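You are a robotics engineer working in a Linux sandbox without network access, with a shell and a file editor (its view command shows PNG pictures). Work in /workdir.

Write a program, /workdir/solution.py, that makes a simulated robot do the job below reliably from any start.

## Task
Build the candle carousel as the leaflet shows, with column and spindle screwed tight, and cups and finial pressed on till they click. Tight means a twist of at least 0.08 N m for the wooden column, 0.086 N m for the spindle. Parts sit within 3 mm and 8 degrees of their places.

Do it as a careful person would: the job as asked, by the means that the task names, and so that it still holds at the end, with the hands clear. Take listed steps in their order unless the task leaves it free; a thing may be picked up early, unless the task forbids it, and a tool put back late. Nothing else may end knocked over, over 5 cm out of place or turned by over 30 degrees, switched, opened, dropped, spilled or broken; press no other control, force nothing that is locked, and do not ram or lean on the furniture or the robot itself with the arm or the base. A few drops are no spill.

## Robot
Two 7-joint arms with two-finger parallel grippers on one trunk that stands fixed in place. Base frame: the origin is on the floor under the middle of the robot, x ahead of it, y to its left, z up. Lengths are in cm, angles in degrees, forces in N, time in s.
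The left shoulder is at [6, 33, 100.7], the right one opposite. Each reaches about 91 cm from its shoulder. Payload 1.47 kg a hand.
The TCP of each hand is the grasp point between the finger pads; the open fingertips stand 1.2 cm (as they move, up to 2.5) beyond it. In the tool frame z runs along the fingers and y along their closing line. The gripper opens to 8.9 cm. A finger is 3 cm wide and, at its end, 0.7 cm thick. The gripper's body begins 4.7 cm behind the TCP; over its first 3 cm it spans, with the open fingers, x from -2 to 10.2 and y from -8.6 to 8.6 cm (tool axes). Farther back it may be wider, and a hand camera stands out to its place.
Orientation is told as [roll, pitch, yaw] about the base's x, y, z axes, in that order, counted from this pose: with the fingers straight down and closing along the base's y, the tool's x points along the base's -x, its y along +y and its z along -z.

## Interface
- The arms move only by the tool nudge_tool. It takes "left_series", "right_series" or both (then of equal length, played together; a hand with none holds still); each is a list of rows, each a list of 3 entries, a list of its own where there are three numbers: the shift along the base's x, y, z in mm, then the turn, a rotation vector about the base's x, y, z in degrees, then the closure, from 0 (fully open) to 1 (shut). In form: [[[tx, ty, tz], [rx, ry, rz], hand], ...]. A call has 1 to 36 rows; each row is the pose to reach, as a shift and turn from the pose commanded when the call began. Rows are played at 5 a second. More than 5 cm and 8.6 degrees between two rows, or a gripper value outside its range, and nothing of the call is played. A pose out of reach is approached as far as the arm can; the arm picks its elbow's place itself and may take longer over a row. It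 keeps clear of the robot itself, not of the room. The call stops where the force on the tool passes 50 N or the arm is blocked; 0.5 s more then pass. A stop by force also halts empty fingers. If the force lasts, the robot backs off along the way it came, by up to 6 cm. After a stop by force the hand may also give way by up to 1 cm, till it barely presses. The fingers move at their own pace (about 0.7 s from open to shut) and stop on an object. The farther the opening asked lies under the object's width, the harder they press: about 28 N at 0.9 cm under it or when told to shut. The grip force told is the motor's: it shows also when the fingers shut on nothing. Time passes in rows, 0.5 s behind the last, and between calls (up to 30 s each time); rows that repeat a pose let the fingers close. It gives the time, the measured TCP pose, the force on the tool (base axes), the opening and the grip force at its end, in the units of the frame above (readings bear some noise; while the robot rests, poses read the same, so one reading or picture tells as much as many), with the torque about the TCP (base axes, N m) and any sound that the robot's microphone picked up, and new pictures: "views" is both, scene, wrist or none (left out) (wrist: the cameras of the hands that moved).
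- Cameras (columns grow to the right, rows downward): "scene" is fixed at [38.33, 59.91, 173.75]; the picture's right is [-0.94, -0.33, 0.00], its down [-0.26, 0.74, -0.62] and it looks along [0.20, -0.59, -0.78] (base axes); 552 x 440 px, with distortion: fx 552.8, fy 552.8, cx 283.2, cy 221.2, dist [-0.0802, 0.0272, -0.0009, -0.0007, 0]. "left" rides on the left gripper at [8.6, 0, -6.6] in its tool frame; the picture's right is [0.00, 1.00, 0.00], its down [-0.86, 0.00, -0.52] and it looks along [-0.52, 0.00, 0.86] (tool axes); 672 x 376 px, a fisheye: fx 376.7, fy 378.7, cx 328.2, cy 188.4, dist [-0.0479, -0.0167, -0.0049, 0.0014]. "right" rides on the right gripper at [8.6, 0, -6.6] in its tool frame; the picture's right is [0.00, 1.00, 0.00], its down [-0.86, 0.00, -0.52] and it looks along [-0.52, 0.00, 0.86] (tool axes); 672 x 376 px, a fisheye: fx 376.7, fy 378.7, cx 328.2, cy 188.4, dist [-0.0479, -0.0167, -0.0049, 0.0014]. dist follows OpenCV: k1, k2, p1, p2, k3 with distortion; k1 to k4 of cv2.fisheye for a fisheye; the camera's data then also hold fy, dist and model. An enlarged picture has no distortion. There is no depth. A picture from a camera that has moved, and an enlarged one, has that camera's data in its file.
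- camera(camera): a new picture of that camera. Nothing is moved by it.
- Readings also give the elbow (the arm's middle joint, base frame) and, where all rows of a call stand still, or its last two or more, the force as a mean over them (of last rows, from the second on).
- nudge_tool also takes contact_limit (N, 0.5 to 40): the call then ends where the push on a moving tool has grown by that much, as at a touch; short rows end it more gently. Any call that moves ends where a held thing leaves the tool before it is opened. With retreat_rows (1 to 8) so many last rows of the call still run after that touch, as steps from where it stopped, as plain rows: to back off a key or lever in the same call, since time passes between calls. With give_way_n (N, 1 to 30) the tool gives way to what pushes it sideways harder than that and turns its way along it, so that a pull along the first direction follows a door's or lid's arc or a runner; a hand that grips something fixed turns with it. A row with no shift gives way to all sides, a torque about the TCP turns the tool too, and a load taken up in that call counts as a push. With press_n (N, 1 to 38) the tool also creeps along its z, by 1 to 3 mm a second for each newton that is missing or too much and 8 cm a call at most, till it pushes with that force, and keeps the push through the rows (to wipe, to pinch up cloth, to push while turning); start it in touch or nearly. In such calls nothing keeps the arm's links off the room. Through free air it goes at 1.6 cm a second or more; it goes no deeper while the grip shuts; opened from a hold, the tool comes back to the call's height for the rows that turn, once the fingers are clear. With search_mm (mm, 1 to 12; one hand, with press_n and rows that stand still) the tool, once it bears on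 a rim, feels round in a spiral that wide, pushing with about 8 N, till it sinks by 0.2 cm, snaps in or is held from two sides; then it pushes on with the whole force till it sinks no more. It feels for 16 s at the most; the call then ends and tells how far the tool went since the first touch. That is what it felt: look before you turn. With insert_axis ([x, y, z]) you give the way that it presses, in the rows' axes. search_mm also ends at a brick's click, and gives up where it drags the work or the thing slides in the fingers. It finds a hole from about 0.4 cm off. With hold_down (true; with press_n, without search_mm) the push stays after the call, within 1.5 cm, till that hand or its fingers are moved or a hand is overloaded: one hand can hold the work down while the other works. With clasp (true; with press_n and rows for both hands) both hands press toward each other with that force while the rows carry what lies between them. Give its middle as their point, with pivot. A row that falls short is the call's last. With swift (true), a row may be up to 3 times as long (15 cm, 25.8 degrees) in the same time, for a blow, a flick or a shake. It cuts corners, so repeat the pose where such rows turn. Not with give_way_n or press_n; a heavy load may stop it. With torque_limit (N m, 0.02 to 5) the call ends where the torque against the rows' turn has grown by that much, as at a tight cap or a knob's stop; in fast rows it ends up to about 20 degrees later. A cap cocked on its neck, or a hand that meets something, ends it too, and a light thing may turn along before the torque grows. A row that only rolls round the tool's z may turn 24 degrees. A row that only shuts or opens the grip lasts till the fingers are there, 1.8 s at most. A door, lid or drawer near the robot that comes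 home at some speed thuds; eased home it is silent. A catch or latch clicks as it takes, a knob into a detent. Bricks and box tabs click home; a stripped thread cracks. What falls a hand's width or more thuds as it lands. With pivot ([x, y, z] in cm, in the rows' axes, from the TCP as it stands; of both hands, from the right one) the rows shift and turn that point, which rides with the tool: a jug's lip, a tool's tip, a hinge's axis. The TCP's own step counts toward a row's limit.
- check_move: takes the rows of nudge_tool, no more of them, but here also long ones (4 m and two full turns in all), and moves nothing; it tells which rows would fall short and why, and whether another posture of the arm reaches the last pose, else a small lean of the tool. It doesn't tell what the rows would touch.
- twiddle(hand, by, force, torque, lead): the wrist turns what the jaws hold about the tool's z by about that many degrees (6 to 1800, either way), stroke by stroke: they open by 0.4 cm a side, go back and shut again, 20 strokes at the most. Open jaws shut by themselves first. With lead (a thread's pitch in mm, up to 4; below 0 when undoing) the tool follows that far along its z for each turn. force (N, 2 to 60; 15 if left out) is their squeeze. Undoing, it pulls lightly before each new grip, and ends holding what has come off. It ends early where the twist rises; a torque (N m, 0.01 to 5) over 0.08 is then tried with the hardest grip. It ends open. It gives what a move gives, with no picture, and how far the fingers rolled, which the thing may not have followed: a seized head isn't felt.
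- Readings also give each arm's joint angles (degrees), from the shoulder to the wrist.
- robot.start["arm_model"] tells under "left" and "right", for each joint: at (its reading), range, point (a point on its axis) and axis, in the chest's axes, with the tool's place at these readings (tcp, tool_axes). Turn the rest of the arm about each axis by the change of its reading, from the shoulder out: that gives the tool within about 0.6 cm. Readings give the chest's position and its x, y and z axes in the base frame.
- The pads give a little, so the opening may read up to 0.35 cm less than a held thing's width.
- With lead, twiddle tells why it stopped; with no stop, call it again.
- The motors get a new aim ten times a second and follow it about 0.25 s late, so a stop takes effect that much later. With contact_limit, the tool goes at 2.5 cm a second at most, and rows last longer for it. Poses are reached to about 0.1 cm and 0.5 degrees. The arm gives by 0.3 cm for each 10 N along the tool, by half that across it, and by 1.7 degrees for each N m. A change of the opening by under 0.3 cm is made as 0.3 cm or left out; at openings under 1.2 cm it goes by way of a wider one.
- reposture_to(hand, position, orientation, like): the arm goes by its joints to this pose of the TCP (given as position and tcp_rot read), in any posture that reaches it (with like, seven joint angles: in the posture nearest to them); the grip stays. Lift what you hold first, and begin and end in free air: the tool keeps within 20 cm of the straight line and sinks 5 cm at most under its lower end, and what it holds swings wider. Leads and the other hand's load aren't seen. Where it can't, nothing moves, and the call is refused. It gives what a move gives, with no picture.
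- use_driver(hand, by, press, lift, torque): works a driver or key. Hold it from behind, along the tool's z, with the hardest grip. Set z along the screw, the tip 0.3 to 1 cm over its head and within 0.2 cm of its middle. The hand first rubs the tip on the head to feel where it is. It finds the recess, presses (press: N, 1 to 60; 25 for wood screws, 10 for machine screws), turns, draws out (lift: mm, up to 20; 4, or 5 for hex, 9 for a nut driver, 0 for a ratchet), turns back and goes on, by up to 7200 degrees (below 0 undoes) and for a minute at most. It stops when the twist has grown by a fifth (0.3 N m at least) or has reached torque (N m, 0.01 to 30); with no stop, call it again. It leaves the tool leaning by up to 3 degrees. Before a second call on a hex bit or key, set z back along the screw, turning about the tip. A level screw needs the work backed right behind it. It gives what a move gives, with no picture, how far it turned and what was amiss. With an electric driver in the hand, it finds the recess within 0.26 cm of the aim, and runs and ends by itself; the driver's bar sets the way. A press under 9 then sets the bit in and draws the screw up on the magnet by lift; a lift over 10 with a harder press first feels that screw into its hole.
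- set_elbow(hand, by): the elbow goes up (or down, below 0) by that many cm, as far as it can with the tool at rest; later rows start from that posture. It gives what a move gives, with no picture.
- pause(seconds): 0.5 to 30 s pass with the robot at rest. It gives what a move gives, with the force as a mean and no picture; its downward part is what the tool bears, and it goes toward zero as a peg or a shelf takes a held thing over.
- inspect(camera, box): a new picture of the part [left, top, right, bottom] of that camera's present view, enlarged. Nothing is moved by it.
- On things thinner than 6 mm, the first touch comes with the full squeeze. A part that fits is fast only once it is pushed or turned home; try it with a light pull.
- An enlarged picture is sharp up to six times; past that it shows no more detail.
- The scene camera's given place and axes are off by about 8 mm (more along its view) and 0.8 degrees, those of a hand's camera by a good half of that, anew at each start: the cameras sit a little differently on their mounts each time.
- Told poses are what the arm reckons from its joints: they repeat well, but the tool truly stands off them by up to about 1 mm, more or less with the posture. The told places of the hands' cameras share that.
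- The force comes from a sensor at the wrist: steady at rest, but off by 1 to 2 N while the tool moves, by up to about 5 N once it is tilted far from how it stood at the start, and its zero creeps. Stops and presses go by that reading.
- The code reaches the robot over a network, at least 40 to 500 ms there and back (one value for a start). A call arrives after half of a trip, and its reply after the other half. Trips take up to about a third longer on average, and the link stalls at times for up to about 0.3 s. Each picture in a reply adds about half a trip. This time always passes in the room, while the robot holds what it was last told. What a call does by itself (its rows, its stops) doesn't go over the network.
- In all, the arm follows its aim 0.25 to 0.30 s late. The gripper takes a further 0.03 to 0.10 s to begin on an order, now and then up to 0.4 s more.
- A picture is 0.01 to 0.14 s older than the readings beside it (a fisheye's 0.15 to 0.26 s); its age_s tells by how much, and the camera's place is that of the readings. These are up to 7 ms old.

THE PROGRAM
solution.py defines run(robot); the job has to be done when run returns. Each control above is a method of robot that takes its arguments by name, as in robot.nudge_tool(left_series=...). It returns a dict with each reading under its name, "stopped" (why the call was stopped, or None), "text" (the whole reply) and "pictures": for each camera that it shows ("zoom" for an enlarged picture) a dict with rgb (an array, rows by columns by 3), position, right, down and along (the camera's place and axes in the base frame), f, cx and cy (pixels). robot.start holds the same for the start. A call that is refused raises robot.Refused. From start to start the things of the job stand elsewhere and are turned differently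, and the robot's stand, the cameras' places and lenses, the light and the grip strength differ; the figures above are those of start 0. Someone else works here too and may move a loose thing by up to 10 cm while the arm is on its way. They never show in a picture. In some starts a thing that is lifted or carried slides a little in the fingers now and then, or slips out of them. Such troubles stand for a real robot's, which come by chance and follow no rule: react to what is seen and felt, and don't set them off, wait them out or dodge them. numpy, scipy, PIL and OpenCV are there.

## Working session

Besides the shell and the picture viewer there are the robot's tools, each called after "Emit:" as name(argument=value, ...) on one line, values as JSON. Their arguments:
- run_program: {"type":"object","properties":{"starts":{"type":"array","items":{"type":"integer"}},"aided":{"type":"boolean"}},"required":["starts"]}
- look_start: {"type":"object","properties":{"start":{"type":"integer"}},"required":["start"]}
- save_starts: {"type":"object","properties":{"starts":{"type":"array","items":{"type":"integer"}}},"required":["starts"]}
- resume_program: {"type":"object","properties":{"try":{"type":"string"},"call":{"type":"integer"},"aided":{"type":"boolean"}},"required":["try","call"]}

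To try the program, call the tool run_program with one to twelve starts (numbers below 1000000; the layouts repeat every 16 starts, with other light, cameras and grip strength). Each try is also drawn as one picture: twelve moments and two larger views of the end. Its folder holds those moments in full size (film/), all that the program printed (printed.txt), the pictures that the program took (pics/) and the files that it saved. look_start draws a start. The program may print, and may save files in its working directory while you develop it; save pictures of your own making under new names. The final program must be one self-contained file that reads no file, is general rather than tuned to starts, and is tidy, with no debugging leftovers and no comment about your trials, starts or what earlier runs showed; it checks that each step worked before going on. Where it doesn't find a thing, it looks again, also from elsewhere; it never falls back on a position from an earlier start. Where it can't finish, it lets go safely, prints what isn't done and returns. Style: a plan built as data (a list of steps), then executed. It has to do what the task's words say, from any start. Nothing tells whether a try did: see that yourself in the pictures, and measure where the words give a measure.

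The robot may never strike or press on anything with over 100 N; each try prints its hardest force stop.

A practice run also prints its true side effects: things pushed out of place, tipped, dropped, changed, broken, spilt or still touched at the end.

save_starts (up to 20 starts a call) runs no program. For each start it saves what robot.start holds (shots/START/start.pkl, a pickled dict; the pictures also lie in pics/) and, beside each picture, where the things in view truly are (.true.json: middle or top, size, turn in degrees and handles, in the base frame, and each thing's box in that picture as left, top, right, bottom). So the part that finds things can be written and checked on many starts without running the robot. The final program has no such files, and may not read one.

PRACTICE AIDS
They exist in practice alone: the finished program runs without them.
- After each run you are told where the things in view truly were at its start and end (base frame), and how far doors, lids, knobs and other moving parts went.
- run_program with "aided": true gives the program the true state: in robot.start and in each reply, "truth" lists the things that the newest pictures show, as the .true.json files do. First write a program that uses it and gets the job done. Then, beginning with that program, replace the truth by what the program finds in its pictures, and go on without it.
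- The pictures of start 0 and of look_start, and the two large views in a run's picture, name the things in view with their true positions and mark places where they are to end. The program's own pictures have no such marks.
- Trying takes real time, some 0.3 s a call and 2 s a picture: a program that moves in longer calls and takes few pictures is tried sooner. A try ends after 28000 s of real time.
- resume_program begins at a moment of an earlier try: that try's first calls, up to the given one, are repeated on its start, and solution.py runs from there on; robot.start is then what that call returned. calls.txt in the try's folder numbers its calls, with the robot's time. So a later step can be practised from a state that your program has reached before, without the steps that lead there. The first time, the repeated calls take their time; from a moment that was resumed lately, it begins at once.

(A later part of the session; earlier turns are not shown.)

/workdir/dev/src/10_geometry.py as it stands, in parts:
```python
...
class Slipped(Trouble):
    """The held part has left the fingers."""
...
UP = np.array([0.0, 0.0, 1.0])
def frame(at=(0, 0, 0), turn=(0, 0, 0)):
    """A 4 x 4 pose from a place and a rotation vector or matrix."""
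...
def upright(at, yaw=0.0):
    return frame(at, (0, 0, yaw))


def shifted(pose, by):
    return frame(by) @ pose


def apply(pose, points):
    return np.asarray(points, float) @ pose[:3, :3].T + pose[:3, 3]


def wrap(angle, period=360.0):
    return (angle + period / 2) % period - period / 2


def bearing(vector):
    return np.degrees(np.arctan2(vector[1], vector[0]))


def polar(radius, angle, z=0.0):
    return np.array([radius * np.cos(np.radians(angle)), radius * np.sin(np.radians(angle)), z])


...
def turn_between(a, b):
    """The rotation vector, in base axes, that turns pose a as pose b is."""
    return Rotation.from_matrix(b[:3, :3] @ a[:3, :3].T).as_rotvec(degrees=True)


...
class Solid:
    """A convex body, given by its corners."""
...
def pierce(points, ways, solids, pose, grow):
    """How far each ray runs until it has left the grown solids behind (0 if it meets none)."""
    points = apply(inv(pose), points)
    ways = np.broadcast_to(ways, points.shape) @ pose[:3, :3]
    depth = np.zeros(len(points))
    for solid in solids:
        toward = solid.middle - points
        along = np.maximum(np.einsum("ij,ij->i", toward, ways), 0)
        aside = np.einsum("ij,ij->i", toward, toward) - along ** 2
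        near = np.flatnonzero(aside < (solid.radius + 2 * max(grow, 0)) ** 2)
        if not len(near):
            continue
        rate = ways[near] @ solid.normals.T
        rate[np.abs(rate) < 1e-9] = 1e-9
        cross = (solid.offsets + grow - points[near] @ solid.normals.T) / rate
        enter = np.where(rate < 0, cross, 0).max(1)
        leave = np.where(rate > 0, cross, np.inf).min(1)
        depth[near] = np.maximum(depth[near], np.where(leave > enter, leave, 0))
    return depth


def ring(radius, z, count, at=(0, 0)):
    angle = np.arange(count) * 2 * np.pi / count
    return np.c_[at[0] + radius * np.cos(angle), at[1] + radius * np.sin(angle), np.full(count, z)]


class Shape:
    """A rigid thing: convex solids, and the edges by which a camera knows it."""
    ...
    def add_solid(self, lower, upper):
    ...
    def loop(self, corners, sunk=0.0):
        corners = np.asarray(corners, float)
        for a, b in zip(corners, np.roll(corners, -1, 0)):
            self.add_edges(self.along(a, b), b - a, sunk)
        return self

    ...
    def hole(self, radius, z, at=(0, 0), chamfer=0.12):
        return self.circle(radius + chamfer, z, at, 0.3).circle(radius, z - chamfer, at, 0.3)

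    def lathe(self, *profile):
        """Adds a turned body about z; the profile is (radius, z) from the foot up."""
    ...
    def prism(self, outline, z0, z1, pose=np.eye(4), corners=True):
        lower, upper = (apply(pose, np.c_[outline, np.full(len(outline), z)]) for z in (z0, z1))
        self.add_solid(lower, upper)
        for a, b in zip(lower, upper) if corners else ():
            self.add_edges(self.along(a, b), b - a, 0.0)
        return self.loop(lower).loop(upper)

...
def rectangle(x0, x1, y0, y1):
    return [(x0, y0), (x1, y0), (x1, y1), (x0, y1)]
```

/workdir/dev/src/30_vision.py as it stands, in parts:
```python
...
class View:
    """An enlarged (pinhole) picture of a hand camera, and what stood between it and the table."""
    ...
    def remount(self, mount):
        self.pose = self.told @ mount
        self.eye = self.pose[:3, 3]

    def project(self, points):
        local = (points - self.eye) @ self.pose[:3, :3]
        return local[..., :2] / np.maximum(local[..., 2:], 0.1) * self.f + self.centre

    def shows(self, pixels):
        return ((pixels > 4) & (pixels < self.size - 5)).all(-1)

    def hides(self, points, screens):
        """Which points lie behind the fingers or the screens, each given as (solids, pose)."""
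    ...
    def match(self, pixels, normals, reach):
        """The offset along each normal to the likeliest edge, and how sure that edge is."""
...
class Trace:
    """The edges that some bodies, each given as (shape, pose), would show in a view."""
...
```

View /workdir/pics/m.png

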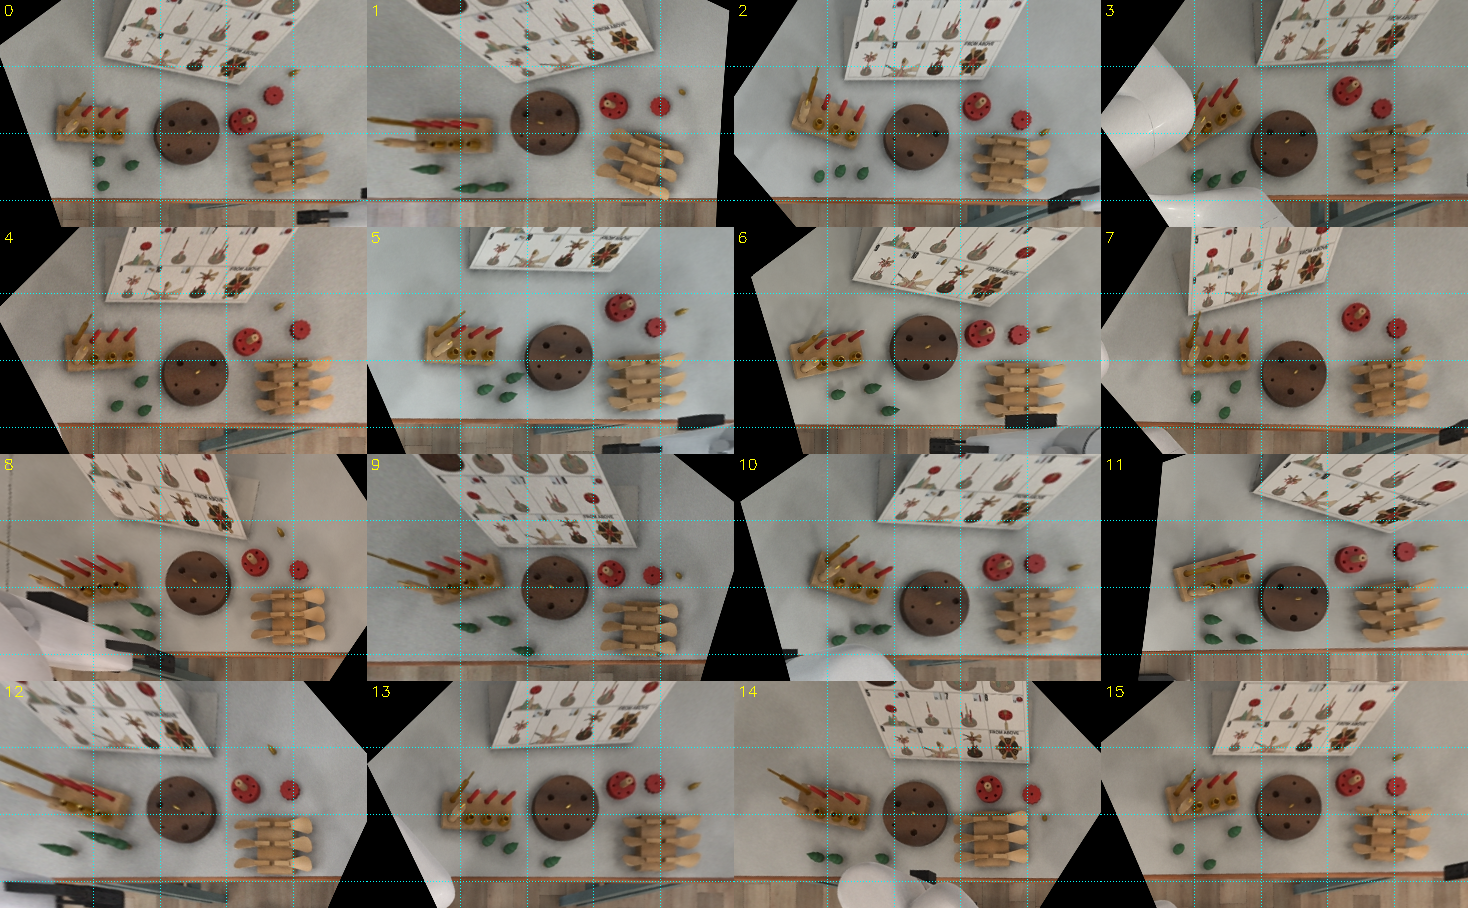

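```bash
cd /workdir/dev; python3 - <<'E'
p='src/10_geometry.py';s=open(p).read()
s=s.replace('''        cross = (solid.offsets + grow - points[near] @ solid.normals.T) / rate
''','''        wider = grow * np.sqrt(np.abs(1 - rate ** 2)) if grow > 0 else grow
        cross = (solid.offsets + wider - points[near] @ solid.normals.T) / rate
''').replace("until it has left the grown solids behind (0 if it meets none).","until it has left the solids, widened by grow, behind; else 0.")
open(p,'w').write(s)
E
cat > src/20_parts.py <<'E'
# ---------------------------------------------------------------- the kit and the robot

TABLE = 74.0
TABLE_AREA = ((51.0, 98.0), (-64.0, 48.0))
WORK_SITE = np.array([60.2, -3.0])      # where both hands reach the base from straight above
SHOULDERS = {"left": np.array([6, 33, 100.7]), "right": np.array([6, -33, 100.7])}
LOOKOUTS = {"left": [(66, 18), (66, 3), (76, 12), (66, 32)],
            "right": [(72, -38), (70, -20), (80, -32), (68, -50)]}


@dataclass(eq=False)
class Kind:
    name: str
    shape: Shape
    colour: str
    hand: str
    repeat: float = 0.0         # it looks the same after this turn; 0 if it is round
    width: float = 0.0          # between the pads
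    grip: tuple = (0.0, 0.0)    # x and lowest z of the fingertips
    spins: tuple = ()           # the ways that the hand may face it; any if there is none
    entry: float = 0.0          # how far it goes into or over its seat

    @property
    def height(self):
        return self.shape.cloud[:, 2].max()


def base_shape():
    shape = Shape(0.4).lathe((9.48, 0.08), (9.48, 1.92)).lathe((0.28, 2.0), (0.28, 3.1), (0.2, 3.2))
    for k in range(3):
        shape.hole(0.39, 2.0, polar(7.0, 120 * k)).hole(0.93, 2.0, polar(5.6, 120 * k + 60))
    return shape


def disc_shape():
    shape = Shape()
    shape.add_solid(ring(2.75, 0, 24), ring(2.75, 0.9, 24))
    rim = [polar(2.76 + 0.14 * np.cos(np.radians(12 * a)), a) for a in np.arange(0, 360, 5.0)]
    return shape.loop(rim, 0.5).loop(rim + 0.9 * UP, 0.3).hole(0.33, 0.9)


def hub_shape():
    shape = Shape().lathe((3.89, 0.06), (3.89, 1.44)).lathe((0.99, 1.5), (0.99, 3.4)).hole(0.31, 3.4, chamfer=0.05)
    for angle, (half, z) in product(range(0, 360, 60), ((0.48, 1.5), (0.37, 1.38))):
        corners = np.c_[rectangle(2.8 - half, 2.8 + half, -half, half), np.full(4, z)]
        shape.loop(apply(upright((0, 0, 0), angle), corners), 0.3)
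    return shape


def vane_shape():
    side = [(2.84, 0.79), (8.03, 2.2), (9.17, 1.82), (9.68, 0.85)]
    blade = [(x, -y) for x, y in side] + side[::-1]
    return (Shape().prism(rectangle(-0.35, 0.35, -0.35, 0.35), 0, 1.1)
            .prism(rectangle(-0.54, 3.63, -0.58, 0.58), 1.12, 2.38)
            .prism(blade, -0.09, 0.09, frame((0, 0, 1.75), (30, 0, 0))))


BASE = Kind("base", base_shape(), "wood", "right", 120, 0.56, (0, 2.15))
TREE = Kind("tree", Shape().lathe((0.89, 0.05), (0.89, 1.4), (1.49, 1.4), (1.49, 2.4), (0.9, 3.1), (1.2, 3.1),
                                  (1.2, 3.9), (0.6, 4.6), (0.85, 4.6), (0.1, 6.4)),
            "green", "left", 0, 2.97, (0, 1.25), entry=0.8)
CUP = Kind("cup", Shape().lathe((0.39, 0.05), (0.39, 1.0), (1.5, 1.0), (1.79, 1.25)).lathe((1.0, 1.25), (1.0, 2.8))
           .hole(0.73, 2.8, chamfer=0.14), "brass", "left", 0, 2.0, (0, 1.45), entry=1.0)
COLUMN = Kind("column", Shape().lathe((1.2, 0), (1.2, 2.2), (0.92, 2.7), (0.92, 4.2), (1.2, 4.75), (1.2, 8.3),
                                      (0.28, 8.3), (0.28, 10.25)),
              "wood", "left", 0, 2.4, (0, 5.6), entry=1.2)
DISC = Kind("disc", disc_shape(), "red", "right", 30, 5.7, (0, 0.12), tuple(range(15, 360, 30)), 2.0)
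SPINDLE = Kind("spindle", Shape().lathe((0.8, 0), (0.8, 11.0), (0.28, 11.0), (0.28, 15.4)),
               "brass", "left", 0, 1.6, (0, 9.0), entry=1.1)
CANDLE = Kind("candle", Shape().lathe((0.69, 0.04), (0.69, 6.7), (0.2, 7.6), (0.11, 7.6), (0.11, 8.3)),
              "red", "left", 0, 1.4, (0, 4.6), entry=1.4)
HUB = Kind("hub", hub_shape(), "red", "right", 60, 2.0, (0, 1.7), entry=4.4)
VANE = Kind("vane", vane_shape(), "wood", "right", 360, 1.2, (1.0, 1.25), (0, 180), 1.1)
FINIAL = Kind("finial", Shape(0.1).lathe((0.79, 0), (0.79, 1.15), (0.75, 1.65), (0.4, 2.1), (0.11, 2.9)),
              "brass", "right", 0, 1.57, (0, 0.2), entry=1.0)
RACK = Kind("rack", Shape(0.4).prism(rectangle(-9.9, 9.9, -4.9, 4.9), 0, 2.2), "wood", "left", 360)
HOLDER = Kind("vane holder", Shape(0.4).prism(rectangle(-5.05, 5.05, -7.93, 7.93), 0, 2.2), "wood", "right", 180)

# Where the parts wait in the rack and the holder.
SLOTS = {
    RACK: [(CUP, frame((x, -2.7, 1.2))) for x in (7.5, 2.5, -2.5)]
    + [(CANDLE, frame((x, 2.7, 0.6))) for x in (7.5, 2.5, -2.5)]
    + [(COLUMN, frame((-7.5, -2.7, 0.6))), (SPINDLE, frame((-7.5, 2.7, 0.6)))],
    HOLDER: [(VANE, upright((0, 0, 0), yaw) @ frame((1.25, y, 1.1))) for yaw in (0, 180) for y in (-5.5, 0, 5.5)],
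}

# What each kind of part sits on in the carousel, and where.
SEATS = {
    TREE: (BASE, [frame(polar(5.6, 120 * k + 60, 1.2)) for k in range(3)]),
    CUP: (BASE, [frame(polar(7.0, 120 * k, 1.0)) for k in range(3)]),
    COLUMN: (BASE, [frame((0, 0, 2.0))]),
    DISC: (BASE, [frame((0, 0, 10.3))]),
    SPINDLE: (BASE, [frame((0, 0, 11.2))]),
    CANDLE: (BASE, [frame(polar(7.0, 120 * k, 2.4)) for k in range(3)]),
    HUB: (BASE, [frame((0, 0, 22.2))]),
    VANE: (HUB, [upright(polar(2.8, 60 * k, 0.4), 60 * k) for k in range(6)]),
    FINIAL: (BASE, [frame((0, 0, 25.7))]),
}

FULL_GAP = 8.9
CAMERA = frame((8.61, 0, -6.64), [[0, -0.8565, -0.5161], [1, 0, 0], [0, -0.5161, 0.8565]])
TOOL_DOWN = np.diag([-1.0, 1.0, -1.0])


def finger_length(gap):
    """How far the fingertips stand beyond the TCP; they swing on links."""
    return np.sqrt(5.5 ** 2 - (gap / 2 - 0.9) ** 2) - 2.95


@lru_cache(maxsize=None)
def hand_solids(gap):
    """Fingers, links, body and camera of a hand, in its tool frame."""
    half, tip = gap / 2, finger_length(gap)
    solids = []
    for side in (-1, 1):
        link = [(half + 0.1, tip - 4.2), (half + 1.5, tip - 4.2), (5.2 + 0.9 * half, tip - 6.7), (1.5, -7.0)]
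        solids += [box((-1.6, 1.6), (side * half, side * (half + 0.72)), (tip - 4.3, tip - 0.4)),
                   Solid([(x * wide, side * y, z) for x in (-1, 1) for y in (half, half + 0.72)
                          for wide, z in ((1.6, tip - 0.45), (1.47, tip - 0.13), (1.15, tip))]),
                   box((-0.85, 0.85), (side * (half + 0.6), side * (half + 1.35)), (tip - 4.3, tip - 1.0)),
                   Solid([(x, side * y, z) for x in (-1.4, 1.4) for y, z in link])]
    body = [*product((-2.5, 2.5), (-5.3, 5.3), [-4.6]), *product((-3.75, 3.75), (-4.8, 4.8), [-15])]
    stick = [(x, y, z) for y in (-0.6, 0.6) for x, z in ((3, -12), (3, -13.5), (9, -8), (9, -9.8))]
    return solids + [Solid(body), Solid(stick), box((-3.8, 5.3), (-3.8, 3.8), (-28, -15)),
                     box((-5.4, -3), (-2.6, 2.6), (-12, -8.1)), box((7.3, 11), (-1.5, 1.5), (-9.8, -6.5))]


def attitude(heading, tilt):
    """Tool axes with the camera toward heading and the fingers leaning that way by tilt."""
    return Rotation.from_euler("yz", [-tilt, heading], degrees=True).as_matrix() @ np.diag([1.0, -1, -1])


def grip_pose(kind, spin, tilt):
    """The tool's pose, in the part's frame, when it holds the part."""
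    lean = np.radians(abs(tilt))
    tip = polar(0.8 * np.clip(tilt / 20, -1, 1), spin, 1.15 * np.sin(lean) + 0.45 * (1 - np.cos(lean)))
    tip += [kind.grip[0], 0, kind.grip[1]]
    return frame(tip, attitude(spin, tilt)) @ frame((0, 0, -finger_length(kind.width)))


class Thing:
    """A part, the rack or the holder. Its pose is kept relative to what carries it, if anything does."""

    def __init__(self, kind, pose, carrier=None):
        self.kind, self.carrier, self.offset = kind, carrier, pose
        self.seat = None

    @property
    def pose(self):
        return self.offset if self.carrier is None else self.carrier.pose @ self.offset

    @pose.setter
    def pose(self, pose):
        self.offset = pose if self.carrier is None else inv(self.carrier.pose) @ pose

    def rest_on(self, carrier, pose=None):
        pose = self.pose if pose is None else pose
        self.carrier = carrier
        self.pose = pose

    def rides_on(self, other):
        return self.carrier is other or isinstance(self.carrier, Thing) and self.carrier.rides_on(other)

    @property
    def at(self):
        return self.pose[:3, 3]

    @property
    def body(self):
        return self.kind.shape, self.pose

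    @property
    def cloud(self):
        return apply(self.pose, self.kind.shape.cloud)


E
cat > src/35_spot.py <<'E'
CELL = 0.25                     # of the table's map


def colour_map(view, colour, z):
    """The table's area at height z: 1 where the view shows that colour, 0 where not, NaN where it can't tell."""
    xs, ys = (np.arange(low, high, CELL) for low, high in TABLE_AREA)
    points = np.stack(np.meshgrid(xs, ys, [z], indexing="ij"), -1)[:, :, 0]
    pixels = view.project(points)
    known = view.shows(pixels)
    known[known] = ~view.hides(points[known], ())
    logs = np.log(cv2.remap(cv2.GaussianBlur(view.rgb, (0, 0), 1.2), pixels.astype(np.float32), None,
                            cv2.INTER_LINEAR) + 4.0)
    red, blue = (tint - np.median(tint[known]) for tint in (logs[..., 0] - logs[..., 1], logs[..., 2] - logs[..., 1]))
    found = {"green": (red < -0.2) & (blue < -0.1),
             "red": (red > 0.55) & (blue > -0.3),
             "brass": (red > 0) & (blue < -0.55),
             "wood": (red > 0) & (red - blue > 0.22)}[colour]
    return np.where(known, found, np.nan)


def footprint(bodies):
    """A filter that answers 1 to the bodies as seen from above, standing clear of their like."""
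    corners = [apply(pose, solid.corners)[:, 1::-1] / CELL for shape, pose in bodies for solid in shape.solids]
    half = int(max(np.abs(c).max() for c in corners)) + 6
    inside = np.zeros((2 * half + 1,) * 2, np.uint8)
    for c in corners:
        cv2.fillConvexPoly(inside, cv2.convexHull(np.round(c + half).astype(np.int32)), 1)
    near, far = (cv2.dilate(inside, cv2.getStructuringElement(cv2.MORPH_ELLIPSE, (n, n))) for n in (3, 11))
    return inside / inside.sum() - (far - near) / (far - near).sum()


def spot(views, colour, rests, count):
    """The likeliest places for a thing of that colour. Each rest is its bodies, lying one way at the origin."""
    maps, peaks = {}, []
    for bodies in rests:
        z = round(float(apply(bodies[0][1], bodies[0][0].cloud)[:, 2].mean()))
        if z not in maps:
            layers = np.array([colour_map(view, colour, z) for view in views])
            maps[z] = np.nansum(layers, 0) / np.maximum(np.isfinite(layers).sum(0), 1)
        answer = cv2.filter2D(maps[z], -1, footprint(bodies), borderType=cv2.BORDER_CONSTANT)
        for cell in np.argwhere((answer > 0.3) & (answer == cv2.dilate(answer, np.ones((9, 9))))):
            by = [*(cell * CELL + np.array(TABLE_AREA)[:, 0]), 0]
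            peaks.append((answer[tuple(cell)], [(shape, shifted(pose, by)) for shape, pose in bodies]))
    kept = []
    for _, bodies in sorted(peaks, key=lambda peak: -peak[0]):
        pose = bodies[0][1]
        if all(norm(pose[:3, 3] - other[0][1][:3, 3]) > 2.5 or norm(turn_between(pose, other[0][1])) > 25
               for other in kept):
            kept.append(bodies)
        if len(kept) == count:
            break
    return kept


def solve_mount(views, shape, pose):
    """A hand camera's true pose on its mount, from views of a level thing; and the worst view's miss in pixels."""
    x = np.r_[np.zeros(6), pose[:3, 3], bearing(pose[:3, 0])]
    poses = [fit([view], [(shape, pose)], (2, 2, 1, 0, 0, 3)).pose for view in views]
    for _ in range(3):
        marks = []
        for view, seen in zip(views, poses):
            trace = Trace(view, [(shape, seen)])
            pixels, normals = trace.pixels()
            offsets, sure = view.match(pixels, normals, 3)
            good = sure > 0.5
            marks.append((apply(inv(seen), trace.points[good]),
                          (pixels + offsets[:, None] * normals)[good], normals[good]))
        if min(len(points) for points, _, _ in marks) < 50:
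            return np.eye(4), pose, np.inf

        def misses(x):
            for view, (points, pixels, normals) in zip(views, marks):
                view.remount(frame(x[:3], x[3:6]))
                yield ((view.project(apply(upright(x[6:9], x[9]), points)) - pixels) * normals).sum(1)

        x = least_squares(lambda x: np.concatenate([*misses(x), x[:6]]), x, loss="soft_l1", f_scale=0.5).x
        miss = max(np.median(np.abs(m)) for m in misses(x))
        poses = [fit([view], [(shape, upright(x[6:9], x[9]))], (0.2, 0.2, 0.2, 0, 0, 0.5)).pose for view in views]
    return frame(x[:3], x[3:6]), upright(x[6:9], x[9]), miss


E
cat > src/40_arm.py <<'E'
# ---------------------------------------------------------------- an arm

class Arm:
    """One arm: its motions, its fingers and its camera."""

    def __init__(self, robot, side):
        self.robot, self.side, self.shoulder = robot, side, SHOULDERS[side]
        self.lens = robot.start["pictures"][side]
        self.mount = np.eye(4)
        self.reply = robot.start
        self.aim = self.pose
        self.opening = FULL_GAP
        self.held = None

    def read(self, name):
        return np.array(self.reply[f"{self.side}_{name}"])

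    @property
    def pose(self):
        turn = Rotation.from_euler("xyz", self.read("tcp_rot"), degrees=True).as_matrix()
        return frame(self.read("position"), turn @ TOOL_DOWN)

    @property
    def gap(self):
        return float(self.read("finger_gap"))

    def azimuth(self, point):
        return bearing(np.asarray(point)[:2] - self.shoulder[:2])

    def wrist_turn(self, pose):
        """About how far the last joint stands from its middle."""
        return wrap(bearing(pose[:3, 1]) + 90 - self.azimuth(apply(pose, (0, 0, -24.7))))

    def wrist(self, pose):
        flange = apply(pose, (0, 0, -24.7))
        forearm = polar(0.85, self.azimuth(flange), -0.5)
        outward = forearm - (forearm @ pose[:3, 2]) * pose[:3, 2]
        return flange - 7.6 * outward / max(norm(outward), 0.1)

    def spare_reach(self, pose):
        return 64.2 - norm(self.wrist(pose) - self.shoulder)

    def manages(self, pose):
        return self.spare_reach(pose) > 0 and abs(self.wrist_turn(pose)) < 140

    def command(self, name, **arguments):
        self.reply = getattr(self.robot, name)(**arguments)
        self.aim = self.pose
        if self.held and self.opening == 0 and self.gap < 0.25:
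            raise Slipped(f"the {self.held.kind.name} has slipped out of the {self.side} hand")

    def play(self, poses, **options):
        """Goes through the poses, one a row. Tells whether it went all the way."""
        for first in range(0, len(poses), 36):
            chunk = poses[first:first + 36]
            rows = [[(10 * (pose[:3, 3] - self.aim[:3, 3])).tolist(), turn_between(self.aim, pose).tolist(),
                     float(np.clip(1 - self.opening / FULL_GAP, 0, 1))] for pose in chunk]
            self.command("nudge_tool", **{f"{self.side}_series": rows}, **options)
            if self.reply["stopped"] or "out of reach" in self.reply["text"]:
                return False
            if "press_n" not in options:
                self.aim = chunk[-1]
        return True

    def between(self, start, goal, share):
        """A pose on the way from start to goal that turns the wrist through its middle, not past its stops."""
        yaw = self.wrist_turn(goal) - self.wrist_turn(start)
        yaw += wrap(bearing(goal[:3, 1]) - bearing(start[:3, 1]) - yaw)
        rest = turn_between(start, upright((0, 0, 0), -yaw) @ goal)
        turn = upright((0, 0, 0), share * yaw) @ frame(turn=share * rest) @ start
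        return frame(start[:3, 3] + share * (goal[:3, 3] - start[:3, 3]), turn[:3, :3])

    def line(self, start, goal, pace):
        turn = 10 * norm(turn_between(start, self.between(start, goal, 0.1)))
        count = int(np.ceil(max(norm(goal[:3, 3] - start[:3, 3]) / pace, turn / 7.5, 0.5)))
        return [self.between(start, goal, (k + 1) / count) for k in range(count)]

    def move(self, *goals, pace=3.0, settle=0, **options):
        poses = [pose for a, b in zip([self.aim, *goals], goals) for pose in self.line(a, b, pace)]
        return self.play(poses + poses[-1:] * settle, **options)

    def set_fingers(self, opening):
        self.opening = opening
        self.play([self.aim] * 2)

    def pixel(self, ray):
        """Where a ray (x and y over z, in the camera's axes) meets the fisheye's picture."""
        angle = np.arctan(norm(ray))
        bent = angle * (1 + sum(k * angle ** (2 * n + 2) for n, k in enumerate(self.lens["dist"])))
        scale = np.array([self.lens["f"], self.lens["fy"]]) * bent / max(norm(ray), 1e-9)
        return [self.lens["cx"], self.lens["cy"]] + scale * ray

    def look(self, points, margin):
        """An enlarged picture that shows the points with a margin around them."""
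        local = apply(inv(self.pose @ CAMERA @ self.mount), points)
        depth = np.maximum(local[:, 2:], 1.0)
        low = np.clip(((local[:, :2] - margin) / depth).min(0), -0.8, 0.5)
        high = np.clip(((local[:, :2] + margin) / depth).max(0), -0.5, 0.8)
        middle, half = np.clip((low + high) / 2, -0.5, 0.5), max((high - low).max() / 2, 0.16)
        left, right = (self.pixel(middle + [side * half, 0]) for side in (-1, 1))
        height, width = np.shape(self.lens["rgb"])[:2]
        row = int(np.clip((left[1] + right[1] + 2 * self.pixel(middle)[1]) / 4, 10, height - 10))
        self.command("inspect", camera=self.side,
                     box=[int(max(left[0], 0)), row - 10, int(min(right[0], width)), row + 10])
        fingers = hand_solids(round(self.gap, 1))[:9], self.pose
        return View(self.reply["pictures"]["zoom"], self.mount, fingers)

    def viewpoint(self, point, distance, heading, tilt):
        """The pose from which the camera has the point ahead of it, clear of the fingers."""
        turn = attitude(heading, tilt)
        sight = turn @ CAMERA[:3, :3] @ [0, -0.1, 0.995]
        return frame(np.asarray(point) - distance * sight - turn @ CAMERA[:3, 3], turn)

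    def park_pose(self):
        heading = 12 * np.sign(self.shoulder[1])
        return frame(self.shoulder + polar(54, heading, 3), attitude(heading, 0))

    def unwind(self):
        """Takes the posture with the elbow up and the wrist in its middle, at the parking pose."""
        pose = self.park_pose()
        angles = Rotation.from_matrix(pose[:3, :3] @ TOOL_DOWN).as_euler("xyz", degrees=True)
        self.command("reposture_to", hand=self.side, position=pose[:3, 3].tolist(), orientation=angles.tolist(),
                     like=[-12, 10, 0, 100, 0, 80, 0])

    def is_wound(self):
        joints = self.read("joint angles")
        return max(abs(joints[0]), abs(joints[2]), abs(joints[4])) > 95


E
cat ../runs/005_start0/printed.txt | sed -n 3,4p | cut -c1-100
```

```text
3.56 times; it has an f, cx and cy of its own
go right t 10.9 [70.45, -8.43, 78.6] [-0.1, 0.0, -159.9] F [0.1, 0.0, 0.6] T [0.0, 0.0, 0.01] gap 2.
```

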